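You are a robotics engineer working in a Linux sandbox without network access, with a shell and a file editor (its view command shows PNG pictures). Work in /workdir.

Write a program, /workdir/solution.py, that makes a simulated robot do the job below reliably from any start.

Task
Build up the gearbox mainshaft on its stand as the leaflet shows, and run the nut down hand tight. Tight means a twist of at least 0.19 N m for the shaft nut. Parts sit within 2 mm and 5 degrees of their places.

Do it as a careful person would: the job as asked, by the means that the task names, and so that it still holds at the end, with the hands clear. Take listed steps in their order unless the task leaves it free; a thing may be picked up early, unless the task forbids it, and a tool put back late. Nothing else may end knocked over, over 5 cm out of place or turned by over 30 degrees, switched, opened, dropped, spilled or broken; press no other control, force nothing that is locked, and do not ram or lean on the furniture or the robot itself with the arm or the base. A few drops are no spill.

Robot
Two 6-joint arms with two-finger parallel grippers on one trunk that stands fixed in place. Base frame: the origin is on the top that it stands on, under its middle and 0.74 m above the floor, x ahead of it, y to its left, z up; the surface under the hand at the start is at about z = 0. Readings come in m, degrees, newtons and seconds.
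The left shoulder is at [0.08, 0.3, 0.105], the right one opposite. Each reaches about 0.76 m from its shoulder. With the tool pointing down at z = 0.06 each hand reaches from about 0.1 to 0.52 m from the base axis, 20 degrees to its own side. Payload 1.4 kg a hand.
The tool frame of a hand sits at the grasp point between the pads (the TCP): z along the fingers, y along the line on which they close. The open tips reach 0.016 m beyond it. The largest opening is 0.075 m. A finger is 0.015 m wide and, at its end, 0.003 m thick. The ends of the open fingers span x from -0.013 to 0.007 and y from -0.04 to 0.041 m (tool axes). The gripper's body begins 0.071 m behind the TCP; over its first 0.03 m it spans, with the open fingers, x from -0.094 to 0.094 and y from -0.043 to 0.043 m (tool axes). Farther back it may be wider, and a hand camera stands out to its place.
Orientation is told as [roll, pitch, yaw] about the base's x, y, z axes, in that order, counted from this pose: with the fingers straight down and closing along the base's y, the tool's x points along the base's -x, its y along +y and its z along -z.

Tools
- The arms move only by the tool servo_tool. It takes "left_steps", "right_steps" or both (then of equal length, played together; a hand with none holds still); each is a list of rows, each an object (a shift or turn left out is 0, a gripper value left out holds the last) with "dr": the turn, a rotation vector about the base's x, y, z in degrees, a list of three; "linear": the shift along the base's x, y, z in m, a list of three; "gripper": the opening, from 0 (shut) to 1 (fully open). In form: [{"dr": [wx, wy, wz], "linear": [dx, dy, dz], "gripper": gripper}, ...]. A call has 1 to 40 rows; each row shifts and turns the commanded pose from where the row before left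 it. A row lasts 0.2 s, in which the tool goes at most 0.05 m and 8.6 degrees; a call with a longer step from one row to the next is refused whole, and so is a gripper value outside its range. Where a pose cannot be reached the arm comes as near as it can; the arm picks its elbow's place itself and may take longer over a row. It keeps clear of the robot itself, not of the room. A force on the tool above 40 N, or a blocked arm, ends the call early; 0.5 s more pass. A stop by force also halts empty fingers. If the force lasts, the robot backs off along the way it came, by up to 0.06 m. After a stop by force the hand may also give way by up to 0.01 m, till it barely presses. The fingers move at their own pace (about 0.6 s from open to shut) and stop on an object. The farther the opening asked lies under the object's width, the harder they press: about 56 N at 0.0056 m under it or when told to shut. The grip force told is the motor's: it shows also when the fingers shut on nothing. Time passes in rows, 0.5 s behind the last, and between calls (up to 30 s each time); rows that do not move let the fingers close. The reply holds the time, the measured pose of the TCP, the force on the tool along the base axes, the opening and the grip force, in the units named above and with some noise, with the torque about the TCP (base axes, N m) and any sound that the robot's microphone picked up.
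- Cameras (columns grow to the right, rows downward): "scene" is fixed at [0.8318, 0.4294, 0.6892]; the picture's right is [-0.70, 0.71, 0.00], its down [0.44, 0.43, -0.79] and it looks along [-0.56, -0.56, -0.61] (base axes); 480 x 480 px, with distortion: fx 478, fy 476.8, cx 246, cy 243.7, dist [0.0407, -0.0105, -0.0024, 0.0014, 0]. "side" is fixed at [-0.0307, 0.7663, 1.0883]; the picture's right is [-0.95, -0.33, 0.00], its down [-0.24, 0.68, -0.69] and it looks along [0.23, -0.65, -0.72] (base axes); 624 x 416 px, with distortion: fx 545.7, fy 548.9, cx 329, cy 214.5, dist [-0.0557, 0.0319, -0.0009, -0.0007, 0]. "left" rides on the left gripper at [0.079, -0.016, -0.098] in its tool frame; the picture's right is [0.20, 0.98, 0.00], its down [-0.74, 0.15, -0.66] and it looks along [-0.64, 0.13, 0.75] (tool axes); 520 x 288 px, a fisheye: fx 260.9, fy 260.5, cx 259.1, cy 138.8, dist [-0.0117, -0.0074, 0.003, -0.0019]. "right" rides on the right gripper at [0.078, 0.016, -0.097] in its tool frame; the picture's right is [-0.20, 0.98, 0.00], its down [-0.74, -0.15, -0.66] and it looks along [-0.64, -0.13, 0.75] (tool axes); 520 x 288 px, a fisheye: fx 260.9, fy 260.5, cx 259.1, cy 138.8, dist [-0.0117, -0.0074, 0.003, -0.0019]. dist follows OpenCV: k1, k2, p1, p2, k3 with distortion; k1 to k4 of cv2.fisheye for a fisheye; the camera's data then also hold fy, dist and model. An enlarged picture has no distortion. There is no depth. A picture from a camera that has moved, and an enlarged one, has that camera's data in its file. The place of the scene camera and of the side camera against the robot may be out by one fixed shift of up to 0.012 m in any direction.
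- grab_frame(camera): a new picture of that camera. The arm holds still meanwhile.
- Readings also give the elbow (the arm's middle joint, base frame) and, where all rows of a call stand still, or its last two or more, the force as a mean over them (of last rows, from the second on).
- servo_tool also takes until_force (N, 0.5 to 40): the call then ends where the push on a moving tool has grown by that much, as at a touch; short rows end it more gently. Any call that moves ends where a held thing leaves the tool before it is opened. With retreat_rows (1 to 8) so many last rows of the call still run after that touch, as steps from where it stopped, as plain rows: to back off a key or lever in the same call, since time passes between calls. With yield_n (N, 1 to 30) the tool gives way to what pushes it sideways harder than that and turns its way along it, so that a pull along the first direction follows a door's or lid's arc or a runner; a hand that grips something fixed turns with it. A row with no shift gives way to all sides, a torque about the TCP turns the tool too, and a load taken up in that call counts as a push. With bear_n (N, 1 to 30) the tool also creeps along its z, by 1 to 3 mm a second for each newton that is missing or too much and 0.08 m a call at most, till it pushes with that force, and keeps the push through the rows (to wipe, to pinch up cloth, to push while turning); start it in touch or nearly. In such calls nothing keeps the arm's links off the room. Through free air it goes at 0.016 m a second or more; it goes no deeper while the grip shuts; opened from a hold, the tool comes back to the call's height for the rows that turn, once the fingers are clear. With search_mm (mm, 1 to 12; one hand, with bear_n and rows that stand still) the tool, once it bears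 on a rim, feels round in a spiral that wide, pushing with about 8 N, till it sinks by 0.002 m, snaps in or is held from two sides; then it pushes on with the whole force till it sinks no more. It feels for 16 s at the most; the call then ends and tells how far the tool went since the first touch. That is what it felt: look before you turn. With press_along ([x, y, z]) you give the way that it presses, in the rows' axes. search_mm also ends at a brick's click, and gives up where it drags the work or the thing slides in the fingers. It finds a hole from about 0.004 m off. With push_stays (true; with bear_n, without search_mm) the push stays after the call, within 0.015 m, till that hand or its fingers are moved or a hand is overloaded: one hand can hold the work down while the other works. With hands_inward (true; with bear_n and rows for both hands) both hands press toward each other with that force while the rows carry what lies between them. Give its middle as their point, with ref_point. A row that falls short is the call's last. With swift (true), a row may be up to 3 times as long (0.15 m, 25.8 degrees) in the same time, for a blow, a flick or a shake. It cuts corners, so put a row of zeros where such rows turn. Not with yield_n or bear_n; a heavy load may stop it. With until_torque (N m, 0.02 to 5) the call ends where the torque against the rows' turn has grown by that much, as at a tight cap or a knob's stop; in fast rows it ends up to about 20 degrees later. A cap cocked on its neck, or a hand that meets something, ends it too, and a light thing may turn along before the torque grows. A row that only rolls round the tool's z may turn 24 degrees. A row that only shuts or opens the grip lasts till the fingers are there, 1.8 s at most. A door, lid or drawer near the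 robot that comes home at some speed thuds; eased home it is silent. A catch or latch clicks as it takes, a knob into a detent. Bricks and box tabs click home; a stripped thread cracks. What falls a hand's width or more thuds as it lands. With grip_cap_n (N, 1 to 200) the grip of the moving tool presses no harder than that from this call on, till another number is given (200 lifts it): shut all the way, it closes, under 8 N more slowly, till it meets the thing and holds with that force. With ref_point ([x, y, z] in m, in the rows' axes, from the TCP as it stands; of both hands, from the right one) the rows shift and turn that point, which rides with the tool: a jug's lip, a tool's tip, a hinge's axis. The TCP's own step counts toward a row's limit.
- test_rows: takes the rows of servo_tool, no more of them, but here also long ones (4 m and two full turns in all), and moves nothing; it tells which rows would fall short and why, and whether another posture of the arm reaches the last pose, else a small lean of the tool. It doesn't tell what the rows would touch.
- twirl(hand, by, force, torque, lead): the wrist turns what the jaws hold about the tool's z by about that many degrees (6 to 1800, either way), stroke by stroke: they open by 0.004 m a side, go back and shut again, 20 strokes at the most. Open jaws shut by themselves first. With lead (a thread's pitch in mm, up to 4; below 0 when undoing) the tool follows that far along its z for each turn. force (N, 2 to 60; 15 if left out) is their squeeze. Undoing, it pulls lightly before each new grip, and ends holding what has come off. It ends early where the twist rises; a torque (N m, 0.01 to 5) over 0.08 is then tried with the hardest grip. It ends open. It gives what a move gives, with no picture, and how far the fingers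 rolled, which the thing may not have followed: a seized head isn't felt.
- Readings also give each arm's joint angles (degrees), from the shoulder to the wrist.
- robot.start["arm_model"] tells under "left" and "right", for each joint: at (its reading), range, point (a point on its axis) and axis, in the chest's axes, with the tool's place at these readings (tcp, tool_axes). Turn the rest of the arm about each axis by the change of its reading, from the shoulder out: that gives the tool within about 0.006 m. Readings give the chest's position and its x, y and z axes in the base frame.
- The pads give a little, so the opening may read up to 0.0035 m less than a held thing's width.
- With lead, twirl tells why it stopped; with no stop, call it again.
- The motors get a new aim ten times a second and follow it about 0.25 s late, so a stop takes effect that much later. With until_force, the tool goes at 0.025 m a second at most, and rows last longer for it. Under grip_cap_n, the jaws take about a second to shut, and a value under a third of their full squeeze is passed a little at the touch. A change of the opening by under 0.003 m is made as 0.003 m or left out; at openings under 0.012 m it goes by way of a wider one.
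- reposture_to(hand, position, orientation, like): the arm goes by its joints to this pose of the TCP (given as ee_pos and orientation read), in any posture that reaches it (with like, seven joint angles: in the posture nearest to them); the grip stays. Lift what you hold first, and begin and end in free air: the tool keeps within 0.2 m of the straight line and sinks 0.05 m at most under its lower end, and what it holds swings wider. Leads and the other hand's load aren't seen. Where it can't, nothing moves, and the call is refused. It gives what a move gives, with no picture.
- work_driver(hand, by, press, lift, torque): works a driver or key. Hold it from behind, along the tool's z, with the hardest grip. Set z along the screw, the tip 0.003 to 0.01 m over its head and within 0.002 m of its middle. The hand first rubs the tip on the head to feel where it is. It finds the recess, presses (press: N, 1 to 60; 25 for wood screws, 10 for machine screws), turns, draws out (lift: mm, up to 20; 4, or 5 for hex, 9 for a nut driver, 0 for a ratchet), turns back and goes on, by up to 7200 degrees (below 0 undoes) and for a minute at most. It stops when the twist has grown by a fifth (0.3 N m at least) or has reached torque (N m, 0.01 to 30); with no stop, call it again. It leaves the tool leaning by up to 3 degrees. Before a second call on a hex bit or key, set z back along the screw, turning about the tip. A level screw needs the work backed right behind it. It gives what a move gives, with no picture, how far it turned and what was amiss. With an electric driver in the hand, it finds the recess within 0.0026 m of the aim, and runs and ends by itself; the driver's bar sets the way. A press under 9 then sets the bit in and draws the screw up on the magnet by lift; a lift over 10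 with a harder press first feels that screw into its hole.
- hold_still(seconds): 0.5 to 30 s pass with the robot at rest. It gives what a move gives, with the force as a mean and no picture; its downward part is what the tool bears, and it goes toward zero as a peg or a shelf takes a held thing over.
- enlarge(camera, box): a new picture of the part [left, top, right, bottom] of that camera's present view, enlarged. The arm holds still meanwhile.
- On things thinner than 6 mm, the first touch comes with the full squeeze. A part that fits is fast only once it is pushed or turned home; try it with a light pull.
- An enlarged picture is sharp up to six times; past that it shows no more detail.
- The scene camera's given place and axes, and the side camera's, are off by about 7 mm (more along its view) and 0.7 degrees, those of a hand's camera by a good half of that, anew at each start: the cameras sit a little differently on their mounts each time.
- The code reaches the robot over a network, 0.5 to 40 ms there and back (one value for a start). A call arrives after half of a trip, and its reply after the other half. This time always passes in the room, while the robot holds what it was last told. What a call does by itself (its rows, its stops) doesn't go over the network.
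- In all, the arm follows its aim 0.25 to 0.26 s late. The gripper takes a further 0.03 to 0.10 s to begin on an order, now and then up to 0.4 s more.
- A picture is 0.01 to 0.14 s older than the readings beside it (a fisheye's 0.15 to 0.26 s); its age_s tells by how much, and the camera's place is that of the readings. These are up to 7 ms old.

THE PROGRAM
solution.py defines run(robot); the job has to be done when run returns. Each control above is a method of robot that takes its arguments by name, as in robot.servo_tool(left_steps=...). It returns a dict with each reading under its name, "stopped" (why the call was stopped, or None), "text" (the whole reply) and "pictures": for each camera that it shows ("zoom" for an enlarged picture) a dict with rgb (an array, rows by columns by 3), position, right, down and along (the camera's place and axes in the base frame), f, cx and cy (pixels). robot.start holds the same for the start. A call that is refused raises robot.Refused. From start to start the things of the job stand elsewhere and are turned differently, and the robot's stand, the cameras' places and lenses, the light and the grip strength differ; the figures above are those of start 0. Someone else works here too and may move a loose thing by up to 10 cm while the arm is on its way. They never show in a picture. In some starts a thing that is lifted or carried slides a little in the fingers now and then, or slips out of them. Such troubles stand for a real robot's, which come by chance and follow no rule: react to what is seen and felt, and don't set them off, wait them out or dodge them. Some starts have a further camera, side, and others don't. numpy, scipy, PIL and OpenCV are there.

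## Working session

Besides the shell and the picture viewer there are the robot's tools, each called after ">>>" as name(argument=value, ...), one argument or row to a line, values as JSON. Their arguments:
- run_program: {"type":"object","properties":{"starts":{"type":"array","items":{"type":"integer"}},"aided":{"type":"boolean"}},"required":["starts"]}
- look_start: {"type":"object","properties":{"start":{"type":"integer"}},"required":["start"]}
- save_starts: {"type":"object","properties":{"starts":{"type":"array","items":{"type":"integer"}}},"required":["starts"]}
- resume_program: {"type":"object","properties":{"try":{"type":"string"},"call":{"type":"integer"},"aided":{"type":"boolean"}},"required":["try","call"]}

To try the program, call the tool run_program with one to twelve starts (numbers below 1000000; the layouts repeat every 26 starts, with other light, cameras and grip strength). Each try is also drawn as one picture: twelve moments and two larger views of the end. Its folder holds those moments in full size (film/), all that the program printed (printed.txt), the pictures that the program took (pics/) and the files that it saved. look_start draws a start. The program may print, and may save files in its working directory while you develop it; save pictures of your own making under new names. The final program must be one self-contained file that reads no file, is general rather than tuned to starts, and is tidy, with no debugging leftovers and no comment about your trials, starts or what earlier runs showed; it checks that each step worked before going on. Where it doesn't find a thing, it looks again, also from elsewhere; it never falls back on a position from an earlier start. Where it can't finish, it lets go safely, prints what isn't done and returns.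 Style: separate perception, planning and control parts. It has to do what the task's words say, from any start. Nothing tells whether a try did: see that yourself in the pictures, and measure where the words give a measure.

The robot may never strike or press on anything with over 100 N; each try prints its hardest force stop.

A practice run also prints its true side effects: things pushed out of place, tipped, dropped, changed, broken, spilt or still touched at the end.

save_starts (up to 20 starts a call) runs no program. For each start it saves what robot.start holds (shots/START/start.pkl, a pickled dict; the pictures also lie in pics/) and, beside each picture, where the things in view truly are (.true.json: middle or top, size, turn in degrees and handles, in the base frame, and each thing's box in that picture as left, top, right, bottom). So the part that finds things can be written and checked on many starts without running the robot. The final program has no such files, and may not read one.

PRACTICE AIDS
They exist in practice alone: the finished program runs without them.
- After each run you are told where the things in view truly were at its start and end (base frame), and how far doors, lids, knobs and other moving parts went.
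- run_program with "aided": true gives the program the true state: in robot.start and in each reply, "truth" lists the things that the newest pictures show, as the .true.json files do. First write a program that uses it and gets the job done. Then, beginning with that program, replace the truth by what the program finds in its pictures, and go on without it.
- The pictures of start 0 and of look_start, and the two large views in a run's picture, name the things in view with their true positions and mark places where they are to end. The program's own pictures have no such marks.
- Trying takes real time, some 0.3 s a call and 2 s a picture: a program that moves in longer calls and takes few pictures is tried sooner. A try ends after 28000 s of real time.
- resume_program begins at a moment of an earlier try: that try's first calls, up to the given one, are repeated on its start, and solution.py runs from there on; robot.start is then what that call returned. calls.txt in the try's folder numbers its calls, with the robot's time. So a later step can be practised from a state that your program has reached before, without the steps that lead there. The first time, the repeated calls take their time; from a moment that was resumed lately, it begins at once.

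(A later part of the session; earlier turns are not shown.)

```bash
cd /workdir && cat src/f_find.py src/g_eyes.py
```

```text
# ======================================================================================
# Perception: finding things whose places are unknown
# ======================================================================================
GOOD_MATCH, FAIR_MATCH = 0.3, 0.23
BOARD_PITCH = 85 * MM


def covered(view, points, blockers=(), margin=3 * MM):
    """Which points (base frame) are outside the picture or behind the fingers or the blockers."""
    camera = view.camera()
    local = camera.inv(points.reshape(-1, 3))
    hidden = ~view.inside(view.pixels(local)) | (local[:, 2] < 0.4 * np.linalg.norm(local, axis=1))
    for shape, place in view.blockers + [(shape, camera.inv @ pose) for shape, pose in blockers]:
        rest = np.flatnonzero(~hidden)
        hidden[rest] = shape.hides(place.inv(local[rest]), place.inv.p, margin)
    return hidden.reshape(points.shape[:-1])


def top_view(view, height, cell, blockers=(), reach=0.6):
    """The picture laid onto a level plane: the cells' colours, their places, and which of them are seen."""
    camera = view.camera()

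    def grid(low, high, step):
        x, y = np.meshgrid(np.arange(low[0], high[0], step), np.arange(low[1], high[1], step), indexing="ij")
        return np.stack([x, y, np.full(x.shape, height)], -1)

    coarse = grid((-0.06, -0.75), (0.78, 0.75), 6 * MM)
    seen = ~covered(view, coarse, blockers) & (np.linalg.norm(coarse - camera.p, axis=-1) < reach)
    if not seen.any():
        return np.zeros((1, 1, 3), np.float32), coarse[:1, :1], seen[:1, :1]
    places = grid(coarse[seen].min(0), coarse[seen].max(0) + cell, cell)
    index = np.round((places - coarse[0, 0]) / (6 * MM)).astype(int)
    seen = seen[index[..., 0].clip(0, seen.shape[0] - 1), index[..., 1].clip(0, seen.shape[1] - 1)]
    return cv2.remap(view.rgb, view.project(places).astype(np.float32), None, cv2.INTER_LINEAR).astype(np.float32), places, seen


def peaks(scores, apart, least):
    """The cells that are highest within so many cells, best first."""
    found = np.argwhere((scores >= cv2.dilate(scores, np.ones((2 * apart + 1,) * 2, np.uint8))) & (scores > least))
    return [tuple(cell) for cell in found[np.argsort(-scores[tuple(found.T)])]]


def level_edges(view, blockers, reach, height, cell):
    """The edges of the picture laid onto a level plane: their strengths up to 1, the same times the cosine and the sine
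    of twice their direction, and the cells' places."""
    colours, places, seen = top_view(view, height, cell, blockers, reach)
    r, g, b = cv2.split(cv2.GaussianBlur(np.log(colours + 12), (0, 0), 0.9))
    dx, dy = (cv2.Scharr(cv2.merge([(r + g + b) / 3, r - b, r + b - 2 * g]), -1, *order, scale=1 / 32) for order in ((1, 0), (0, 1)))
    scale = seen / ((dx * dx + dy * dy).sum(2) + 0.025 ** 2)
    return *((field.sum(2) * scale).astype(np.float32) for field in (dx * dx + dy * dy, dx * dx - dy * dy, 2 * dx * dy)), places


def busy_spots(view, blockers, reach, radius, height=0.016, cell=1.5 * MM):
    """Where the picture shows edges of all directions within this radius, as a part does however it lies; likeliest first."""
    *fields, places = level_edges(view, blockers, reach, height, cell)
    strength, cosine, sine = (cv2.GaussianBlur(field, (0, 0), 0.65 * radius / cell) for field in fields)
    return [places[cell] for cell in peaks(strength - np.hypot(cosine, sine), 14, 0.3)]


def round_spots(view, blockers, reach, height=0.018, cell=1.5 * MM):
    """Where the picture shows level circles round one middle, as a part's top does; the places are at this height."""
    _, *field, places = level_edges(view, blockers, reach, height, cell)
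    y, x = np.mgrid[-26:27, -26:27] * cell
    radii, rings = np.arange(9, 36, 1.5) * MM, []
    for radius in radii:
        ring = np.exp(-0.5 * ((np.hypot(x, y) - radius) / (0.6 * cell)) ** 2)
        kernels = [(wave(2 * np.arctan2(y, x)) * ring / ring.sum()).astype(np.float32) for wave in (np.cos, np.sin)]
        rings.append(sum(cv2.filter2D(f, -1, kernel, borderType=cv2.BORDER_CONSTANT) for f, kernel in zip(field, kernels)))
    scores = np.max([rings[k] + np.max(rings[k + 2:k + 13], 0) for k in range(13)], 0) / 2
    return [places[cell] for cell in peaks(scores, 22, 0.55)]


def blue_spots(view, cell=5 * MM):
    """Where the picture shows a blue patch of the size of the stand's plate, likeliest first."""
    colours, places, seen = top_view(view, 0.01, cell, reach=0.85)
    blue = (colours[..., 2] > 1.3 * colours[..., 0] + 4) & seen
    r = np.hypot(*np.mgrid[-22:23, -22:23]) * cell
    plate, around = ((r > low) & (r < high) for low, high in ((0.02, 0.06), (0.088, 0.108)))
    scores = cv2.filter2D(blue.astype(np.float32), -1, plate / plate.sum() - around / around.sum(), borderType=cv2.BORDER_CONSTANT)
    return [places[cell] * (1, 1, 0) for cell in peaks(scores, 14, 0.3)[:3]]


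def paper_mask(view):
    """1 where the picture shows white paper, -1 where it does not, and 0 on the fingers."""
    colours, _, seen = top_view(view, 0, 8 * MM, reach=0.45)
    wood = np.median(colours[seen], 0)
    white = (cv2.GaussianBlur(view.rgb, (0, 0), 1) > wood * (0.75, 0.9, 1.55)).all(-1).astype(np.uint8)
    mask = cv2.morphologyEx(white, cv2.MORPH_CLOSE, np.ones((11, 11), np.uint8)) * np.float32(2) - 1
    for shape, place in view.blockers:
        for corners in shape.hulls:
            cv2.fillConvexPoly(mask, cv2.convexHull(view.pixels(place(corners * MM)).astype(np.int32)), 0)
    return cv2.GaussianBlur(mask, (0, 0), 1.5)


def find_leaflet(views):
    """The pose of the leaflet's wedge that best explains the paper and the edges in these pictures, and the share of paper that it explains."""
    def face(across, up):
        return np.array([LEAFLET_FOOT + LEAFLET_SLOPE * u + (a, 0, 0) for a in across for u in up])

    def best(score, xs, ys, yaws):
        middles = np.array(list(itertools.product(xs, ys, [0.0])))
        scores = np.array([score(middles[:, None], turn(UP * yaw)) for yaw in yaws])
        k, j = np.unravel_index(scores.argmax(), scores.shape)
        return Pose(middles[j], turn(UP * yaws[k]))

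    wide, tall = np.linspace(-0.195, 0.195, 9), np.linspace(0.02, 0.29, 6)
    inner = np.array([point for point in face(wide, tall) if point[0] < 0.1 or point[2] > 0.1])
    outer = np.vstack([face((-0.225, 0.225), tall), face(wide, [0.32]), face(wide, [0]) - (0, 0.015, 0)])
    points, signs = np.vstack([inner, outer]), np.r_[np.ones(len(inner)), -np.ones(len(outer))]
    pictures = [(view, view.camera().inv, paper_mask(view)) for view in views]

    def votes(middles, R):
        return np.hstack([cv2.remap(mask, view.pixels(local(middles + points @ R.T)).astype(np.float32), None, cv2.INTER_LINEAR) * signs
                          for view, local, mask in pictures])

    rough = best(lambda *pose: votes(*pose).sum(1), np.arange(0.36, 0.8, 0.02), np.arange(-0.5, 0.5, 0.02), np.arange(-160, -19, 5) * DEG)
    rim = np.vstack([face(wide, (0, 0.305)), face((-0.21, 0.21), tall)])
    along = np.array([(1, 0, 0)] * 2 * len(wide) + [LEAFLET_SLOPE] * 2 * len(tall))
    normals = [unit((view.project(rough(rim + 1e-3 * along)) - view.project(rough(rim)))[:, ::-1] * (1, -1)) for view in views]

    def edges(middles, R):
        total = 0.5 * votes(middles, R).sum(1)
        for (view, local, mask), normal in zip(pictures, normals):
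            pixels = view.pixels(local(middles + rim @ R.T)).astype(np.float32)
            c = view.contrast(pixels, normal, 1.6) * (cv2.remap(abs(mask), pixels, None, cv2.INTER_NEAREST) > 0)
            total += (2 * c / (c + 4)).sum(1)
        return total

    near = np.arange(-0.04, 0.041, 0.004)
    pose = best(edges, rough.p[0] + near, rough.p[1] + near, rough.yaw + np.arange(-10, 11) * DEG)
    cast = votes(pose.p[None, None], pose.R)
    return pose, cast.sum() / (abs(cast).sum() + 20)


@dataclass(eq=False)
class Sighting:
    """A thing on the bench: for each kind of part, the pose that it would have and how well it would match."""
    place: np.ndarray
    poses: dict
    matches: dict
    looks: int = 1

    @property
    def kind(self):
        return max(self.matches, key=self.matches.get)

    @property
    def lead(self):
        """By how much the best match beats the next one, and chance."""
        second, best = sorted([0.26, *self.matches.values()])[-2:]
        return best - second if best > 0.26 else second - best

    @property
    def clear(self):
        return self.lead > 0.08


def is_grounded(kind, pose):
    """Whether a part at this pose is low enough to rest on the bench, the board or the stand's plate."""
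    return kind.shape.span(pose)[0] < RIB_TOP + 6 * MM


def identify(view, place, rests, blockers=(), stray=None):
    """Try kinds of part on the spot at this place; rests tells for each how high its underside would lie. A stray may lie anyhow."""
    camera, sighting = view.camera(), Sighting(place, {}, {})
    way = place - camera.p
    blockers = view.blockers + [(shape, camera.inv @ pose) for shape, pose in blockers]
    doubt = spread(2.5, 0.8)
    doubt[:3, :3] += np.outer(way, way) * 0.009 ** 2
    for kind, rest in rests.items():
        prior = Pose(on_level(camera.p, place, rest + kind.height) - UP * kind.height)
        fit = locate(view, kind.shape, camera.inv @ prior, turned_spread(doubt, camera.R.T), blockers, False)
        seen = camera @ fit.pose
        sighting.poses[kind] = Pose(on_level(camera.p, seen.p, rest), turn(UP * seen.yaw))
        sighting.matches[kind] = fit.score
    if stray:
        pose, match = tumbled(view, stray, place, blockers)
        if is_grounded(stray, pose) and match > sighting.matches[stray] + (-0.03 if tilt_of(pose) > 4 * DEG else 0.06):
            sighting.poses[stray], sighting.matches[stray] = pose, match
    return sighting


def tumbled(view, kind, place, blockers):
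    """Try a part in all attitudes on the spot at this place; its best pose, and the match. Edge on, any straight edge would match."""
    camera, shape = view.camera(), kind.shape
    way = place - camera.p
    small = view.reduced(view.focal[0] * shape.radius / np.linalg.norm(way) / 26)
    doubt = spread(2, 7)
    doubt[:3, :3] += np.outer(way, way) * (7 * MM / way[2]) ** 2
    doubt = turned_spread(doubt, camera.R.T)

    def facing(pose):
        return abs(pose.axis @ unit(kind.middle(pose))) > 0.25

    def merit(fit):
        return facing(fit.pose) * fit.score * fit.count / (fit.count + 30)

    def lying(k):
        pose = Pose(R=Rotation.from_euler("yz", (np.arccos(1 - k / 120), 2.4 * k)).as_matrix())
        middle = on_level(camera.p, place, kind.middle(pose)[2] - shape.span(pose)[0] + 2 * MM)
        return camera.inv @ pose.shifted(middle - kind.middle(pose))

    finals = [Fit(lying(0), np.zeros((6, 6)), 0.0, 0)]
    for half in [range(0, 125)] + [range(116, 241)] * (not kind.reversible):
        starts = [start for pose in filter(facing, map(lying, half))
                  for start in coarse_places(small, shape.blunt, pose, 0.018 * small.focal[0] / np.linalg.norm(way), blockers, 1)]
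        fits = [refine(small, shape.blunt, pose, pose, doubt, blockers, (4, 3, 2, 2)) for _, pose in sorted(starts, key=lambda start: -start[0])[:16]]
        finals += [locate(view, shape, fit.pose, doubt / 4, blockers, False) for fit in sorted(fits, key=merit, reverse=True)[:3]]
    best = max(finals, key=merit)
    return camera @ best.pose, merit(best)


def assign(sightings, kinds):
    """For each kind that is found, the sighting that is it."""
    matches = np.array([[sighting.matches.get(kind, 0) for sighting in sightings] for kind in kinds]).reshape(len(kinds), -1)
    rows, columns = linear_sum_assignment(np.maximum(matches, GOOD_MATCH), maximize=True)
    return {kinds[k]: sightings[j] for k, j in zip(rows, columns) if matches[k, j] > GOOD_MATCH}


def board_pose(washer, middle, upper):
    """The board's pose from the places of its three parts, one of which may have been taken off."""
    pairs = [(washer, upper, -1, 1), (washer, middle, -1, 0), (middle, upper, 0, 1)]
    a, b, i, j = min(pairs, key=lambda pair: max(abs(np.linalg.norm(pair[1] - pair[0]) - BOARD_PITCH * (pair[3] - pair[2])), 8 * MM))
    along = unit((b - a) * (1, 1, 0))
    return Pose(((a + b) / 2 - along * BOARD_PITCH * (i + j) / 2) * (1, 1, 0), turn(UP * np.arctan2(along[1], along[0])))
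# ======================================================================================
# Perception: looking and measuring
# ======================================================================================
def outline(pose, radius, low, high):
    """Points round an upright cylinder about a pose."""
    return pose([polar(radius, a, z) for a in np.arange(8) * np.pi / 4 for z in (low, high)])


def stand_outline(stand):
    return np.vstack([outline(stand, 0.085, 0, 0.01), stand([UP * SHAFT_TOP])])


class Eyes:
    """Takes pictures with the hands' cameras, measures things in them, and keeps the calibration up to date."""

    def __init__(self, rig, arms, calibration):
        self.rig, self.arms, self.calibration = rig, arms, calibration
        self.lenses = {hand: rig.call("grab_frame", camera=hand)["pictures"][hand] for hand in HANDS}
        self.mounts = {hand: camera_mount(hand) for hand in HANDS}
        self.held_matches = {}

    def preview(self, hand, tool):
        """What the camera would cover from this pose of the tool."""
        mount = self.mounts[hand]
        return View(self.lenses[hand], lambda: tool @ mount, [(finger_shape(FULL_OPENING), mount.inv)])

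    def picture(self, hand, box=None):
        if box is None:
            picture = self.rig.call("grab_frame", camera=hand)["pictures"][hand]
        else:
            picture = self.rig.call("enlarge", camera=hand, box=[int(round(edge)) for edge in box])["pictures"]["zoom"]
        joints, mount = self.arms[hand].joints, self.mounts[hand]
        return View(picture, lambda x=None: self.calibration.tool(hand, joints, x) @ mount, [(finger_shape(self.arms[hand].width), mount.inv)])

    def close_up(self, hand, points, border=8):
        """An enlarged picture of these points."""
        lens = self.preview(hand, self.arms[hand].pose)
        pixels = lens.project(points)
        low, high = (np.clip(corner, 0, lens.size) for corner in (pixels.min(0) - border, pixels.max(0) + border))
        half = np.clip((high - low).max() / 2, 36, lens.size.min() / 2)
        middle = np.clip((low + high) / 2, half, lens.size - half)
        return self.picture(hand, [*(middle - half), *(middle + half)])

    def find_mount(self, hand):
        """Tell from the fingers how the camera sits on the hand; returns how well they matched."""
        view = self.picture(hand, (130, 50, 390, 288))
        fit = locate(view, finger_shape(self.arms[hand].width), camera_mount(hand).inv, spread(np.array([3, 3, 4.5]), 0.3))
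        if fit.score > 0.5:
            self.mounts[hand] = fit.pose.inv
        return fit.score

    def find_stand(self, hand, view, known):
        """Try the blue patches in a picture till one is the stand; known tells whether it has been found before."""
        for place in blue_spots(view):
            close = self.close_up(hand, stand_outline(Pose(place)), 16)
            camera = close.camera()
            doubt = spread(12, 2.5)
            doubt[:3, :3] += np.outer(place - camera.p, place - camera.p) * 0.08 ** 2
            fit = locate(close, STAND, camera.inv @ Pose(place), turned_spread(doubt, camera.R.T), close.blockers, False)
            if fit.score > 1.3 * GOOD_MATCH and fit.count > 200:
                if not known:
                    self.calibration.guess_stand(camera @ fit.pose)
                fit.pose = fit.pose.spun(np.round((self.calibration.stand().yaw - (camera @ fit.pose).yaw) / (np.pi / 2)) * np.pi / 2)
                self.learn(close, fit, self.calibration.stand, np.zeros((6, 6)))
                return True
        return False

    def measure(self, view, shape, place, doubt, blockers=(), spin_known=False):
        """Fit a thing expected at place(state), give or take the doubt."""
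        camera = view.camera()
        prior = camera.inv @ place(None)
        doubt = doubt + Calibration.NOISE + self.calibration.doubt(lambda x: (view.camera(x) @ prior).minus(place(x)))
        blockers = view.blockers + [(other, camera.inv @ pose) for other, pose in blockers]
        return locate(view, shape, prior, turned_spread(doubt, camera.R.T), blockers, spin_known)

    def learn(self, view, fit, place, doubt):
        """Improve the calibration by a fit of a thing that is at place(state), give or take the doubt."""
        noise = turned_spread(np.linalg.inv(fit.information + np.linalg.inv(spread(100, 30))), view.camera().R)
        return self.calibration.update(lambda x: (view.camera(x) @ fit.pose).minus(place(x)), noise + Calibration.NOISE + doubt)

    def loose_part(self, view, kind, pose, doubt, blockers=()):
        """The pose of a part that lies flat near this pose, as seen from where the camera is believed to be, and the match."""
        fit = self.measure(view, kind.shape, lambda x: pose, spread(np.array([doubt / MM, doubt / MM, 0.3]), 0.15), blockers)
        if fit.score > GOOD_MATCH:
            seen = view.camera() @ fit.pose
            self.learn(view, fit, lambda x: Pose((*seen.p[:2], pose.p[2]), turn(UP * seen.yaw)), spread(np.array([100, 100, 0.3]), np.array([0.2, 0.2, 30])))
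        return view.camera() @ fit.pose, fit.score

    def askew_part(self, view, kind, pose, doubt):
        """The same for a part that does not lie flat."""
        fit = self.measure(view, kind.shape, lambda x: pose, spread(max(doubt / MM, 2.5), 3))
        return view.camera() @ fit.pose, fit.score

    def stand(self, view, stack, blockers=()):
        """The pose of the stand with what is on it, as seen from where the camera is believed to be, and the match."""
        fit = self.measure(view, stack, self.calibration.stand, spread(1.2, 0.2), blockers, True)
        if fit.score < 1.5 * GOOD_MATCH:
            wider = self.measure(view, stack, self.calibration.stand, spread(4, 0.7), blockers, True)
            fit = wider if wider.score > max(fit.score + 0.03, GOOD_MATCH) else fit
        if fit.score > GOOD_MATCH:
            self.learn(view, fit, self.calibration.stand, np.zeros((6, 6)))
        return view.camera() @ fit.pose if fit.score > FAIR_MATCH else self.calibration.stand(), fit.score

    def held_part(self, view, hand, kind, hold, blockers=()):
        """A part's pose in the tool's axes, and the match; it is expected at hold, and sought farther off if it does not match there."""
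        mount, camera = self.mounts[hand], view.camera()
        blockers = view.blockers + [(other, camera.inv @ pose) for other, pose in blockers]

        def near(pose, shift, tilt):
            doubt = turned_spread(spread(np.array([shift, 0.7, shift]), np.array([1.0, tilt, 1.0])), mount.R.T)
            return locate(view, kind.shape, mount.inv @ pose, doubt, blockers, False)

        fit = near(hold, 2.5, 3)
        if fit.score < 0.85 * self.held_matches.get(kind, 0.6):
            fit = max([fit] + [near(hold.moved(np.array([0, 0, 0, 0, a, 0]) * DEG), 5, 6) for a in (0, -10, 10, -20, 20)], key=lambda fit: fit.score)
        self.held_matches[kind] = fit.score
        return mount @ fit.pose, fit.score

    def part_on_shaft(self, view, kind, stand, stack):
        """A part's pose in the stand's axes, at whatever height it sits, and the match."""
        stand = view.camera().inv @ stand
        blockers, small = view.blockers + [(stack, stand)], view.reduced(view.size.max() / 420)
        poses = [stand @ Pose(UP * z) for z in np.arange(kind.seat - 3 * MM, SHAFT_TOP + 3 * MM, 1.2 * MM)]
        scores = np.array([edge_sum(small, kind.shape.smooth, pose, blockers, 1.6) for pose in poses])
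        peaks = [k for k in np.argsort(-scores) if scores[k] == scores[max(k - 1, 0):k + 2].max()][:4]

        def best(starts, aside, tilt):
            doubt = turned_spread(spread(np.array([aside, aside, 1.5]), tilt), stand.R)
            return [locate(view, kind.shape, pose, doubt, blockers, False) for pose in starts]

        fits, loose = best([poses[k] for k in peaks], 0.7, 1.5), kind in (*RINGS, SLEEVE)
        if loose and max(fit.score for fit in fits) < 1.3 * kind.least_match:
            fits += best([poses[k] for k in {4, 7, 10, 13, *peaks}], 3.5, 5)
        fit = max(fits, key=lambda fit: fit.score * fit.count / (fit.count + 60))
        pose, play = stand.inv @ fit.pose, 0 if loose else 3 * MM
        ray = pose(UP * kind.height / 2) - stand.inv.p
        return pose.shifted(-ray * np.clip(pose.p[:2] @ unit(ray[:2]), -play, play) / np.linalg.norm(ray[:2])), fit.score


def best_phase(view, shape, pose, angles, blockers=()):
    """Of the pose turned by each angle, the one at which these edges match best, and by how much it leads."""
    local = view.camera().inv
    blockers = view.blockers + [(other, local @ place) for other, place in blockers]
    scores = np.array([refine(view, shape, local @ pose.spun(a), local @ pose.spun(a), spread(0.15, 0.2), blockers, (3,)).score for a in angles])
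    return pose.spun(angles[scores.argmax()]), np.diff(np.sort(scores))[-1]
```

```bash
cd /workdir && cat src/h_room.py; sed -n 1,230p src/i_plan.py
```

```text
# ======================================================================================
# Planning: the room and the ways through it
# ======================================================================================
class Room:
    """Obstacles: upright cylinders (x, y, radius, top), balls (x, y, z, radius) and convex blocks (planes)."""

    def __init__(self, cylinders=(), balls=(), blocks=()):
        self.cylinders, self.balls, self.blocks = np.reshape(cylinders, (-1, 4)), np.reshape(balls, (-1, 4)), list(blocks)

    def distance(self, points):
        """From each point to the nearest obstacle, the bench aside."""
        p = points[..., None, :]
        aside = np.hypot(p[..., 0] - self.cylinders[:, 0], p[..., 1] - self.cylinders[:, 1]) - self.cylinders[:, 2]
        above = p[..., 2] - self.cylinders[:, 3]
        found = [np.hypot(np.maximum(aside, 0), np.maximum(above, 0)) + np.minimum(np.maximum(aside, above), 0),
                 np.linalg.norm(p - self.balls[:, :3], axis=-1) - self.balls[:, 3]]
        found += [(points @ planes[:, :3].T - planes[:, 3]).max(-1, keepdims=True) for planes in self.blocks]
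        return np.concatenate(found, -1).min(-1, initial=1.0)

    def gaps(self, hand, joints, balls):
        """The gap between each ball of an arm and the room, for each set of joint angles."""
        points = place_balls(hand, joints, balls)
        return np.minimum(self.distance(points), points[..., 2] + 0.012 * (np.arange(len(balls)) < FINGER_BALLS)) - balls[:, 4]


def box_distance(points, middle, half, rounding):
    """From points to a box with rounded edges; the box is given in mm."""
    outside = abs(points - np.array(middle) * MM) - np.array(half) * MM
    return np.linalg.norm(np.maximum(outside, 0), axis=-1) + np.minimum(outside.max(-1), 0) - rounding * MM


def trunk_distance(points):
    """From points to the arms' feet and to the mast between them, with the berth that the robot gives them."""
    x, y, z = np.moveaxis(points, -1, 0)
    return np.min([box_distance(np.stack([x, abs(y), z], -1), (59, 298, 24), (15, 81, 21), 30), box_distance(points, (0, 0, 0), (0, 0, 35), 56),
                   np.hypot((x - 0.043 + 0.395 * z) * 0.93, y) - 0.021], 0)


def self_gap(hand, joints, opening, load=()):
    """How much nearer the robot would let the hand come to its trunk and to its own arm, for each set of joint angles."""
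    finger = [(4, 2, 5.4, 2.3), (-10.7, 0.4, 1, 6.4), (6.5, 7.7, -12.5, 0.2), (1.7, 12, -41, 7), (-4, 15, -66, 13.6), (-33, 4, -29, 11), (-71, 9, -67, 26)]
    side = MIRROR[hand][1]
    balls = [(6, x, s * (opening / 2 / MM + y), z, r) for x, y, z, r in finger for s in (1, -1)]
    balls += [(6, x, y, z, r) for x, z, r in ((-13, -80, 17), (-85, -103, 32)) for y in (-31, 31)]
    balls = np.array(balls + [(6, -43, 0, -152, 52), (6, 80, 19.5 * side, -128, 19.4), (6, 69, 13 * side, -106, 11)]) * (1, MM, MM, MM, MM)
    balls = np.vstack([balls] + [(6, *ball) for ball in load])
    points, (origins, axes) = place_balls(hand, joints, balls), link_frames(hand, joints)
    waist, upper_arm = ((points - origins[..., None, k, :]) @ axes[..., k, :, :] for k in (0, 1))
    return (np.min([trunk_distance(points), box_distance(waist, (12, 0, 0), (16, 45, 27), 3.5),
                    box_distance(upper_arm, (13, 0, 127), (0, 1.6, 132), 36.3)], 0) - balls[:, 4]).min(-1)


MAST = [(-0.3 * z + 0.004, 0, z, 0.036) for z in np.arange(0.16, 0.6, 0.03)] + [(-0.12, 0, 0.67, 0.08)]


def block(pose, planes):
    """Planes (normal, offset) given in a thing's axes, in the base frame."""
    planes = np.array(planes, float)
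    normals = planes[:, :3] @ pose.R.T
    return np.c_[normals, planes[:, 3] + normals @ pose.p]


def between(a, b, step=2 * DEG):
    return a + np.linspace(0, 1, int(np.abs(b - a).max() / step) + 2)[:, None] * (b - a)


def find_way(hand, start, goal, gap, margin, rng, tries=400):
    """Joint-space waypoints from start to goal; gap(joints) stays over the margin, or near the ends over what it is there."""
    ends = np.array([start, goal])
    end_points, end_gaps = link_frames(hand, ends)[0][:, 6], gap(ends)

    def free(a, b):
        path = between(a, b)
        away = np.linalg.norm(link_frames(hand, path)[0][:, None, 6] - end_points, axis=-1)
        return (gap(path) >= np.minimum(margin, (end_gaps - 1.5 * MM + 0.25 * away).min(1))).all()

    def length(way):
        origins = link_frames(hand, np.array(way))[0][:, 6]
        return np.linalg.norm(np.diff(origins, axis=0), axis=1).sum() + 0.08 * np.abs(np.diff(way, axis=0)).max(1).sum()

    def raised(joints):
        tool = forward(hand, joints)
        inward = -heading(joints[0] * MIRROR[hand][1])
        for rise, back, lean in itertools.product((0.03, 0.06, 0.11, 0.17, 0.22), (0, 0.05, 0.11, -0.06), (0, 25 * DEG)):
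            q = inverse(hand, tool.moved(np.r_[UP * rise + inward * back, np.cross(UP, inward) * lean]))
            if joint_room(q) > 3 * DEG:
                yield q

    if free(start, goal):
        return [start, goal]
    outs, ins = ([end] + [q for q in raised(end) if free(end, q)] for end in ends)
    for a, b in sorted(itertools.product(outs, ins), key=lambda pair: length([start, *pair, goal]))[:250]:
        if free(a, b):
            return shortened([start, a, b, goal], free)
    trees = [[(q, [end, q]) for q in nodes] for end, nodes in zip(ends, (outs, ins))]
    for _ in range(tries):
        azimuth = rng.uniform(*np.sort(ends[:, 0]) + (-0.5, 0.5)) * MIRROR[hand][1]
        q = inverse(hand, Pose(arm_base(hand) + heading(azimuth) * rng.uniform(0.13, 0.42) + UP * rng.uniform(0.07, 0.3),
                               attitude(azimuth + rng.uniform(-1, 1), rng.uniform(0, 50 * DEG))))
        if joint_room(q) < 3 * DEG or gap(q) < margin:
            continue
        links = []
        for tree in trees:
            near = sorted(tree, key=lambda node: np.abs(node[0] - q).sum())[:4]
            links.append(next((way + [q] for node, way in near if free(node, q)), None))
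            if links[-1]:
                tree.append((q, links[-1]))
        if all(links):
            return shortened(links[0] + links[1][::-1], free)
    return None


def shortened(way, free):
    kept, k = [way[0]], 0
    while k < len(way) - 1:
        k = next((j for j in range(len(way) - 1, k + 1, -1) if free(way[k], way[j])), k + 1)
        kept.append(way[k])
    return kept


# ======================================================================================
# Planning: what is on the bench, and how to take each part and bring it to the shaft
# ======================================================================================
TIP_DROP = 16.5 * MM
PAD_MIDDLE = 8.5 * MM
JOINT_SPARE = 5 * DEG
LIFT = 35 * MM
RELAY_COST = 2.0
SWEEP_SPARE = 6 * DEG
STANDOFF = 25 * MM
PUSHES = {LARGE_CAGE: 31, SMALL_CAGE: 31, BEARING: 31}
LIGHT_PUSH = 13
LEAFLET_PLANES = [(1, 0, 0, 0.21), (-1, 0, 0, 0.21), (0, 1, 0, 0.1), (0, 0, 1, 0.267), (0, -0.875, 0.484, 0.0844)]
UNSEEN_BACK = np.array([(-0.875, 0, 0.484, -0.32), (0, 0, 1, 0.267)])


def slab(x, y, top):
    return [(1, 0, 0, x), (-1, 0, 0, x), (0, 1, 0, y), (0, -1, 0, y), (0, 0, 1, top)]


class Part:
    """What is known of a part: the pose of its underside on the bench and how far that may be off, or its level on the
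    shaft and the pose at which it was last seen there."""

    def __init__(self, kind):
        self.kind, self.fitted, self.failed = kind, False, []
        self.pose = self.doubt = self.level = self.seen = self.last_place = None

    def lies_at(self, pose, doubt):
        self.lose()
        self.pose, self.doubt = pose, doubt
        self.last_place = self.kind.middle(pose) * (1, 1, 0) if self.askew else pose.p

    def lose(self):
        self.pose = self.level = self.seen = None

    def dislike(self, hand, facing, lean):
        """The cost of a grasp for being like those that have failed."""
        return sum(np.exp(-(wrap(facing - grasp.facing) ** 2 + 4 * (lean - grasp.lean) ** 2) / 0.1) for grasp in self.failed if grasp.hand == hand)

    @property
    def askew(self):
        """Whether it has fallen so that it does not lie flat, the right way up, on the bench or on the board."""
        return tilt_of(self.pose) > 1e-4

    @property
    def cylinder(self):
        """The upright cylinder (x, y, radius, top) that holds it."""
        shape = self.kind.shape
        return *self.last_place[:2], np.hypot(shape.radius, shape.height / 2 * np.sin(tilt_of(self.pose))), shape.span(self.pose)[1]

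    @property
    def home(self):
        return self.seen is not None and is_home(self.kind, self.seen)


def is_home(kind, pose):
    """Whether a part at this pose on the stand sits in its place."""
    return abs(pose.p[2] - kind.seat) < 1.4 * MM and np.hypot(*pose.p[:2]) < 1.5 * MM and pose.axis[2] > np.cos(3.5 * DEG)


class Bench:
    """All that is known of the things."""

    def __init__(self, calibration):
        self.calibration = calibration
        self.parts = {kind: Part(kind) for kind in KINDS}
        self.leaflet = self.board = None
        self.stack, self.stand_found, self.unseen = STAND, False, SHAFT_TOP
        self.spline_votes = 0.0

    @property
    def stand(self):
        return self.calibration.stand()

    def loose(self):
        return [part for part in self.parts.values() if part.pose is not None]

    def unfitted(self):
        return [kind for kind, part in self.parts.items() if not part.fitted]

    def explains(self, place):
        """Whether a spot at this place belongs to a part that is known to lie there."""
        return any(np.linalg.norm((part.last_place - place)[:2]) < part.kind.shape.radius + 0.012 for part in self.loose())

    def fit(self, part):
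        part.fitted, part.level = True, part.kind.seat
        self.stack = self.stack + part.kind.shape.placed(part.kind.seat / MM, part.seen.yaw)

    def blockers(self):
        """What may stand between a camera and a loose part."""
        posts = [(PEDESTAL, Pose(place)) for place in (arm_base("left"), arm_base("right"), np.zeros(3))]
        return [(self.stack, self.stand)] + posts + [(LEAFLET, self.leaflet)] * bool(self.leaflet)

    def loose_blockers(self):
        return [(part.kind.shape, part.pose) for part in self.loose()]

    def rest(self, kind, place, eye):
        """How high the underside lies of a flat part that is seen from eye at this place: on the board's rib, on the
        board, on the stand's plate or on the bench."""
        if self.board is None:
            return kind.rest
        for support, size, level in ((self.board, (0.125, 0.02), RIB_TOP), (self.board, (0.13, 0.036), BOARD_TOP), (self.stand, (0.06, 0.06), 0.01)):
            if (abs(support.inv(on_level(eye, place, level + kind.height))[:2]) < size).all():
                return level
        return 0.0

    def back_wall(self):
        """The wall runs along one side of the stand's plate, behind the leaflet and all parts."""
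        way = heading(self.stand.yaw + np.round((self.leaflet.yaw + np.pi / 2 - self.stand.yaw) / (np.pi / 2)) * np.pi / 2)
        things = [self.leaflet((x, 0.09, 0)) @ way for x in (-0.21, 0.21)] + [part.pose.p @ way + 0.05 for part in self.loose()]
        return np.array([np.r_[-way, -max(things)]])

    def room(self, balls=(), without=None, shaft=True):
        x, y, _ = self.stand.p
        cylinders = [part.cylinder for part in self.loose() if part is not without]
        blocks = [block(self.leaflet, LEAFLET_PLANES), self.back_wall()] if self.leaflet else [UNSEEN_BACK]
        if self.stand_found:
            cylinders += [(x, y, 0.036, 0.033)]
            blocks.append(block(self.stand, slab(0.06, 0.06, 0.015)))
        if self.stand_found and shaft:
            cylinders += [(x, y, 0.019, 0.05), (x, y, 0.012, SHAFT_TOP)]
            cylinders += [(x, y, kind.shape.radius, part.level + kind.height) for kind, part in self.parts.items() if part.level]
        if self.unseen:
            blocks.append(np.array([(0, 0, 1, self.unseen)]))
        if self.board:
            blocks += [block(self.board, slab(0.125, 0.033, BOARD_TOP)), block(self.board, slab(0.12, 0.008, RIB_TOP))]
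        return Room(cylinders, np.vstack([MAST, np.reshape(balls, (-1, 4))]), blocks)


def other_hand(hand):
    return HANDS[hand == "left"]


def raised_pose(hand, inward, reach=0.2, height=0.21, lean=25, swerve=0):
    """A tool pose over the bench, so many degrees inward of straight ahead of the arm's base."""
    side = -MIRROR[hand][1] * DEG
    return Pose(arm_base(hand) + heading(-inward * side) * reach + UP * height, attitude(-(inward + swerve) * side, lean * DEG))


LOOKOUTS = [(inward, *rest) for inward in range(-100, 121, 20) for rest in (
    (0.2, 0.21, 25), (0.33, 0.2, 25), (0.3, 0.15, 5), (0.18, 0.11, 5), (0.2, 0.11, 0, 70), (0.2, 0.11, 0, -70))]
BENCH_CELLS = np.array(list(itertools.product(np.arange(0.03, 0.72, 0.03), np.arange(-0.66, 0.67, 0.03), [0.018])))


def oversight(view, places, blockers):
    """How well a view shows parts at these places, from 0 to 1."""
    distance = np.linalg.norm(places - view.camera().p, axis=1)
    free = ~covered(view, places, blockers, 0.01) & view.inside(view.project(places), 0.035 * view.focal[0] / distance[:, None])
    return free * np.clip((0.56 - distance) / 0.25, 0, 0.95)


def pinch_pose(point, facing, lean):
    """The tool pose with the pads on both sides of this point, and the fingertips level with it."""
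    return Pose(point + UP * TIP_DROP - heading(facing) * PAD_MIDDLE * np.sin(lean), attitude(facing, lean))


def grasp_pose(kind, place, facing, lean):
    """The tool pose that takes a part whose underside is at this place. The fingertips cannot pass a thin part that lies
    on the bench, so it is taken with the pads' lowest corners, a ring above its teeth."""
    if kind.tips > 0 or place[2] > 0.012:
        return pinch_pose(place + UP * kind.tips, facing, lean)
    return pinch_pose(place + UP * (2.3 if kind in RINGS else 0.3) * MM + heading(facing) * np.sign(lean) * 1.8 * MM, facing, lean)


def taking_pose(kind, pose, grasp):
    """The tool pose that takes a part at this pose, as near as may be to a planned grasp."""
    facing = grasp.facing
    if grasp.depth is None:
        return grasp_pose(kind, pose.p, facing + (kind is NUT) * wrap(pose.yaw + NUT_FLATS - facing, 60 * DEG), grasp.lean)
    if abs(pose.axis[2]) < 0.8:
        facing += wrap(np.arctan2(pose.axis[1], pose.axis[0]) - facing, np.pi)
    waist = pose(UP * kind.shape.waist)
    return pinch_pose(waist - UP * min(grasp.depth, waist[2] - 0.5 * MM), facing, grasp.lean)


def lean_of(hold):
    """How far a hand leans when the part in it is level."""
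    return np.arctan2(-hold.axis[0], -hold.axis[2])


def righted_hold(kind, hold):
    """The hold, taken the way up that is nearer if either will do."""
    return kind.turned_over(hold) if kind.reversible and abs(lean_of(hold) - 10 * DEG) > np.pi / 2 else hold


def release_lean(kind, lean):
    """How a hand leans to set down a part that is level at this lean: so if it can, else near enough for the part to tip flat.
    Failing that, a needle bearing is laid on its side, and another part is stood on its edge so that it topples the right way."""
    tipping, on_edge = np.array((25, 90) if kind in CAGES else (55, 80)) * DEG
    release = lean - np.clip(lean - np.clip(lean, -35 * DEG, 40 * DEG), -tipping, tipping)
    return release if -42 * DEG < release < 61 * DEG else lean - np.sign(lean) * on_edge


def release_pose(hand, kind, hold, place, facing):
    """The tool pose that sets a held part down at this place, or brings it as low as the fingertips and the hand's body allow."""
    tool = Pose(R=attitude(facing, release_lean(kind, lean_of(hold))))
    body = np.array([ball[1:] for ball in body_balls(hand, kind.width)[FINGER_BALLS:] if ball[0] == 6])
    lowest = min(kind.shape.span(tool @ hold)[0], place[2] + min(-TIP_DROP, (tool(body[:, :3])[:, 2] - body[:, 3]).min() - 6 * MM))
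    return tool.shifted(place - kind.middle(tool @ hold) * (1, 1, 0) - UP * lowest)


def grasp_opening(kind, spare=0.016):
    return min(2 * kind.shape.radius + spare, FULL_OPENING)


def drawn_back(tool, top, more=0.0):
    """The tool pose back along the fingers from a grasp at which they are a little over this height, and so much more."""
    return tool.shifted(-tool.axis * ((top + TIP_DROP - tool.p[2] + 4 * MM) / -tool.axis[2] + more))


def lifted(tool):
    """Where a hand first takes a part: straight up, or back along the fingers if they lean toward the arm."""
    return tool.shifted(LIFT * (-tool.axis if tool.R[2, 0] > 0.1 else UP))


def stretch(hand, place):
    """The cost of working far from an arm's base, where it is least steady."""
    return 8 * max(0, np.linalg.norm(place - arm_base(hand)) - 0.36)


def load_balls(kind, hold):
    """Balls in the tool's axes that roughly fill a held part."""
    size = max(kind.height / 2 + 2 * MM, kind.shape.radius / 3)
    rim = max(kind.shape.radius - size + 2 * MM, 0)
    return np.c_[hold([polar(rim * (k < 6), k * np.pi / 3, kind.height / 2) for k in range(7)]), np.full(7, size)]


def on_shaft(tool, hold, stand, height, spin=0.0):
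    """The tool pose near this one that puts the held part on the shaft's axis, its underside at this height."""
```

```bash
cd /workdir && sed -n 231,490p src/i_plan.py
```

```text
    R = turn(stand.axis * spin) @ turn(swing(tool.R @ hold.axis, stand.axis)) @ tool.R
    return Pose(stand(UP * height) - R @ hold.p, R)


def lowest_height(hold):
    """How far down the shaft a held part can be brought before the gripper's body meets the shaft's end."""
    cosine = -hold.axis[2]
    return SHAFT_TOP + 3 * MM - (66 * MM + hold.p[2] - 7 * MM * np.sqrt(1 - cosine ** 2)) / cosine


def view_pose(hand, target, distance, elevation, facing, off_axis=28 * DEG):
    """The tool pose from which the camera sees the target so far from the line of the fingers."""
    R = attitude(facing, np.pi / 2 - elevation - off_axis)
    eye = target - distance * (heading(facing) * np.cos(elevation) - UP * np.sin(elevation))
    return Pose(eye - R @ camera_mount(hand).p, R)


@dataclass
class Grasp:
    """How a hand takes a part; depth tells how far under its waist the fingertips go if it lies askew."""
    hand: str
    facing: float
    lean: float
    cost: float
    opening: float = FULL_OPENING
    depth: float = None


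@dataclass
class Sweep:
    """The ways that a hand faces at the beginning and at the end of a stroke on the nut."""
    hand: str
    first: float
    last: float
    lean: float
    cost: float


def cheapest(options):
    return min(filter(None, options), key=lambda option: option.cost, default=None)


class Planner:
    """Chooses hands, grasps and ways."""
    LEANS = np.arange(0, 41, 5) * DEG
    RELAY_LEANS = np.arange(-35, 36, 5) * DEG

    def __init__(self, bench, arms):
        self.bench, self.arms, self.rng = bench, arms, np.random.default_rng(0)
        self.parking = {hand: raised_pose(hand, 0) for hand in HANDS}

    def choose_parking(self):
        """Each arm waits on its outer side, as far as the wall allows."""
        for hand in HANDS:
            poses = [raised_pose(hand, inward, reach) for inward, reach in ((-55, 0.24), (-80, 0.22), (-100, 0.2), (-20, 0.2))]
            self.parking[hand] = self.first_free(hand, poses, 0.035) or self.parking[hand]

    def room(self, hand, parked=True, **options):
        """The room of one arm, with the other arm in it: parked, or where it is now."""
        other = other_hand(hand)
        balls = body_balls(other, FULL_OPENING)
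        joints = inverse(other, self.parking[other] if parked else self.arms[other].pose)
        shoulder = (*arm_base(other)[:2], 0.115, 0.06)
        return self.bench.room(np.vstack([np.c_[place_balls(other, joints, balls), balls[:, 4]], shoulder]), **options)

    def spare(self, hand, poses):
        """How far the joints stay from their stops at these poses."""
        return min(joint_room(self.bench.calibration.joints(hand, pose)) for pose in poses)

    def gaps(self, hand, poses, room, opening=FULL_OPENING):
        """The least gaps of the fingers, of the rest of the arm, and to the robot itself at these poses; None if one is out of reach."""
        true, read = [inverse(hand, pose) for pose in poses], [self.bench.calibration.joints(hand, pose) for pose in poses]
        if any(q is None for q in true) or min(map(joint_room, read)) < JOINT_SPARE:
            return None
        gaps = room.gaps(hand, np.array(true), body_balls(hand, opening))
        return gaps[:, :FINGER_BALLS].min(), gaps[:, FINGER_BALLS:].min(), self_gap(hand, np.array(true + read), opening).min()

    def first_free(self, hand, poses, margin=0.025):
        room = self.room(hand)
        return next((pose for pose in poses if min(self.gaps(hand, [pose], room) or [0]) > margin), None)

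    def lookouts(self):
        """The free poses from which a hand's camera can overlook the bench."""
        rooms = {hand: self.room(hand) for hand in HANDS}
        poses = [(hand, raised_pose(hand, *lookout)) for hand in HANDS for lookout in LOOKOUTS]
        return [(hand, pose) for hand, pose in poses if min(self.gaps(hand, [pose], rooms[hand]) or [0]) > 0.025]

    def viewpoint(self, hand, target, swerve, distances):
        """A free pose from which the hand's camera sees the target, so far round from the side of the arm's base."""
        return self.first_free(hand, (view_pose(hand, target, distance, elevation * DEG, bearing(hand, target) + swerve * share, 32 * DEG)
                                      for share in (1, 0.5) for distance in distances for elevation in (35, 25, 45)), 0.035)

    def way(self, hand, goal, load=()):
        """Joint angles to be read along a free way to the goal."""
        arm, room = self.arms[hand], self.room(hand, False)
        balls, end = body_balls(hand, arm.width, load), inverse(hand, goal)

        def gap(joints):
            return np.minimum(room.gaps(hand, joints, balls).min(-1), self_gap(hand, joints, arm.width, load))

        for margin in (0.03, 0.018, 0.01):
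            way = None if end is None else find_way(hand, inverse(hand, arm.pose), end, gap, margin, self.rng)
            way = way and [self.bench.calibration.joints(hand, forward(hand, q)) for q in way[1:]]
            if way and min(map(joint_room, way)) > -DEG:
                return way
        raise Trouble(f"the {hand} arm finds no free way")

    def closeness(self, hand, poses, room, opening):
        """The cost of how near a hand at these poses comes to things, to the robot and to its stops, or None if too near."""
        gaps = self.gaps(hand, poses, room, opening)
        if not gaps or gaps[0] < -2 * MM or gaps[1] < 4 * MM or gaps[2] < MM:
            return None
        shares = np.array([*gaps, self.spare(hand, poses)]) / (0.008, 0.025, 0.018, 15 * DEG)
        return np.maximum(0, 1 - shares) ** 2 @ (2, 3, 12, 2)

    def rated(self, grasp, tool, top, room):
        """The grasp with the cost of taking a part of this height at this pose of the tool added, or None."""
        cost = self.closeness(grasp.hand, [tool, drawn_back(tool, top), drawn_back(tool, top, STANDOFF), lifted(tool)], room, grasp.opening)
        return None if cost is None else replace(grasp, cost=grasp.cost + cost)

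    def grasp(self, hand, part, place, lean):
        """The best way for a hand that leans so to take or set down a part at this place, or None."""
        kind, room, best = part.kind, self.room(hand, without=part), None
        cramped = trunk_distance(place) < 0.1
        swerves = np.arange(-100, 101, 5 if cramped else 10) * DEG
        if kind is NUT and part.pose and np.allclose(part.pose.p, place):
            swerves = wrap(part.pose.yaw + NUT_FLATS - bearing(hand, place), 60 * DEG) + np.arange(-120, 121, 60) * DEG
        for swerve, narrow in itertools.product(sorted(swerves, key=abs), (False, True)):
            facing, opening = bearing(hand, place) + swerve, grasp_opening(kind, 0.009 if narrow else 0.016)
            across = abs(wrap(facing - self.bench.board.yaw, np.pi)) if place[2] > 0.012 and self.bench.board else 0
            cost = 0.3 * swerve ** 2 + 1.5 * across ** 2 + stretch(hand, place) + narrow + part.dislike(hand, facing, lean)
            if across < 50 * DEG and (best is None or cost < best.cost):
                tool = grasp_pose(kind, place, facing, lean)
                best = cheapest([best, self.rated(Grasp(hand, facing, lean, cost, opening), tool, place[2] + kind.height, room)])
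        return best

    def shaft_cost(self, hand, kind, lean, facings, room):
        """The cost of working on the shaft facing these ways, or None if the hand cannot."""
        stand = self.bench.stand.p
        poses = [grasp_pose(kind, stand + UP * z, facing, lean) for z in (max(kind.seat, 0.06), SHAFT_TOP + 0.015) for facing in facings]
        gaps = self.gaps(hand, poses, room)
        if not gaps or min(gaps) < 0.012:
            return None
        joints = self.bench.calibration.joints(hand, poses[0])
        pushing = joints + joint_lead(hand, joints, poses[0].inv(stand), -UP * (PUSHES.get(kind, LIGHT_PUSH) + 4))
        liked = 35 if kind is WASHER else 30 if kind.seat < 0.07 else 20 if kind is NUT else 25
        return (3 * max(0, 1 - gaps[1] / 0.035) ** 2 + 3 * max(0, 1 - self.spare(hand, poses) / (18 * DEG)) ** 2
                + 3 * max(0, 1 - self_gap(hand, pushing, kind.width) / 0.012) ** 2 + stretch(hand, stand) + ((lean / DEG - liked) / 15) ** 2)

    def approach(self, hand, kind, lean):
        """The best side from which a hand that leans so brings a part down the shaft, or None."""
        room, options = self.room(hand, shaft=False), []
        turns = {HUB: np.array([-35, 35]) * DEG, SLEEVE: np.array([-15, 15]) * DEG}.get(kind, np.zeros(1))
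        for swerve in np.arange(-60, 61, 10) * DEG:
            facing = bearing(hand, self.bench.stand.p) + swerve
            cost = self.shaft_cost(hand, kind, lean, facing + turns, room)
            options.append(cost is not None and Grasp(hand, facing, lean, cost + 0.3 * swerve ** 2))
        return cheapest(options)

    def sweep(self, hand, lean):
        """The best strokes with which a hand that leans so turns the nut, or None."""
        room, options = self.room(hand, shaft=False), []
        for swerve, span in itertools.product(np.arange(-43, 41, 10) * DEG, (120 * DEG, 60 * DEG)):
            facings = bearing(hand, self.bench.stand.p) + swerve + np.array([span / 2 + SWEEP_SPARE, 0, -span / 2])
            cost = self.shaft_cost(hand, NUT, lean, facings, room)
            options.append(cost is not None and Sweep(hand, facings[1] + span / 2, facings[1] - span / 2, lean, cost + 0.3 * swerve ** 2 + 1.5 * (span < 2)))
        return cheapest(options)

    def best_at_shaft(self, kind):
        """The best approach or sweep of either hand for a part that is on the shaft."""
        best = cheapest(self.at_shaft(hand, kind, lean) for hand in HANDS for lean in self.LEANS)
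        if best is None:
            raise Hopeless("the shaft is out of reach")
        return best

    def at_shaft(self, hand, kind, lean):
        return self.sweep(hand, lean) if kind is NUT else self.approach(hand, kind, lean)

    def resting_places(self, part, toward, count):
        """Free places on the bench for a part, those near these points first."""
        places = BENCH_CELLS[(BENCH_CELLS[:, 0] > 0.14) & (abs(BENCH_CELLS[:, 1]) < 0.34)] * (1, 1, 0)
        room = self.bench.room(without=part)
        gaps = np.min([trunk_distance(places)] + [room.distance(places + UP * z) for z in (0.003, 0.06)], 0) - part.kind.shape.radius
        cost = sum(12 * np.abs(np.linalg.norm(places - point, axis=1) - 0.28) ** 1.5 for point in toward) + 3 * np.maximum(0, 1 - gaps / 0.05) ** 2
        return [places[k] for k in np.argsort(cost) if gaps[k] > 0.018][:count]

    def resting_place(self, hand, part, hold):
        """Where the hand can set a part down, and the way it faces there: where it lay, if it can."""
        kind, lean, room = part.kind, lean_of(hold), self.room(hand, without=part)
        level, back = release_lean(kind, lean) == lean, part.last_place
        if level and (back[2] > 0.012 or room.distance(back + UP * 3 * MM) > kind.shape.radius + 8 * MM):
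            grasp = self.grasp(hand, part, back, lean)
            if grasp:
                return back, grasp.facing
        options = []
        for rank, place in enumerate(self.resting_places(part, [arm_base(hand)], 40)):
            if options and rank >= 12:
                break
            for swerve in np.arange(-100, 101, 25) * DEG:
                tool = release_pose(hand, kind, hold, place, bearing(hand, place) + swerve)
                cost = self.closeness(hand, [tool, tool.shifted(UP * LIFT), tool.shifted(-tool.axis * 0.05)], room, grasp_opening(kind))
                options += [(cost + 0.3 * swerve ** 2 + 0.05 * rank, place, facing_of(tool))] if cost is not None else []
        if not options:
            raise Trouble(f"there is no place for the {kind.name}")
        return min(options, key=lambda option: option[0])[1:]

    def righting(self, part):
        """The grasp that takes a part which lies askew or hemmed in, and where to set it down, facing which way."""
        kind, pose, place, options = part.kind, part.pose, part.last_place, []
        uphill = np.arctan2(pose.axis[1], pose.axis[0])
        for hand, facing, lean in itertools.product(HANDS, uphill + np.arange(36) * 10 * DEG, np.arange(-45, 46, 5) * DEG):
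            hold = righted_hold(kind, Pose(R=attitude(facing, lean)).inv @ pose)
            swerve, release = wrap(facing - bearing(hand, place)), release_lean(kind, lean_of(hold))
            if abs(hold.axis[1]) < 0.13 and abs(swerve) < 110 * DEG and abs(release) < 61 * DEG:
                cost = 0.3 * swerve ** 2 + 50 * hold.axis[1] ** 2 + (lean - 20 * DEG) ** 2 + stretch(hand, place) + part.dislike(hand, facing, lean)
                cost += 3.5 * (lean_of(hold) - release) ** 2 + 8 * max(0, abs(release) - 40 * DEG)
                options += [Grasp(hand, facing, lean, cost + narrow + 250 * (7 * MM - depth), grasp_opening(kind, 0.009 if narrow else 0.016), depth)
                            for narrow in (False, True) for depth in np.array([7, 4, 2]) * MM]
        rooms, best = {hand: self.room(hand, without=part) for hand in HANDS}, None
        for grasp in sorted(options, key=lambda grasp: grasp.cost):
            if best and best[0].cost < grasp.cost:
                break
            tool = taking_pose(kind, pose, grasp)
            grasp = self.rated(grasp, tool, kind.shape.span(pose)[1], rooms[grasp.hand])
            if grasp and (best is None or grasp.cost < best[0].cost - 0.2):
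                with suppress(Trouble):
                    best = grasp, *self.resting_place(grasp.hand, part, righted_hold(kind, tool.inv @ pose))
        if best is None:
            raise Trouble(f"the {kind.name} cannot be reached")
        return best

    def fetching(self, part):
        """The grasp that takes a loose part, and where to set it down, facing which way, if it has to be taken anew to be fitted."""
        if part.askew:
            return self.righting(part)
        kind = part.kind
        fitting = {(hand, lean): self.at_shaft(hand, kind, lean) for hand in HANDS for lean in self.LEANS}

        def direct(place, hands):
            grasps = [self.grasp(hand, part, place, lean) for (hand, lean), fit in fitting.items() if fit and hand in hands]
            return cheapest(replace(grasp, cost=grasp.cost + fitting[grasp.hand, grasp.lean].cost) for grasp in grasps if grasp)

        best, plan = direct(part.pose.p, HANDS), (None, None)
        if best is None or (best.cost > RELAY_COST + 1.5 and not kind.rest):
            for hand in HANDS:
                takes = filter(None, (self.grasp(hand, part, part.pose.p, lean) for lean in self.RELAY_LEANS))
                takes = sorted((replace(take, cost=take.cost + (take.lean / DEG - 20) ** 2 / 900) for take in takes), key=lambda take: take.cost)[:3]
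                for second_hand in {hand for (hand, _), fit in fitting.items() if fit and takes}:
                    for place in self.resting_places(part, [arm_base(hand), arm_base(second_hand)], 6):
                        second = direct(place, [second_hand])
                        for take in takes if second else []:
                            put = self.grasp(hand, part, place, take.lean)
                            cost = put and take.cost + put.cost + second.cost + RELAY_COST
                            if put and (best is None or cost < best.cost):
                                best, plan = replace(take, cost=cost), (place, put.facing)
        return (best, *plan) if best else self.righting(part)
```

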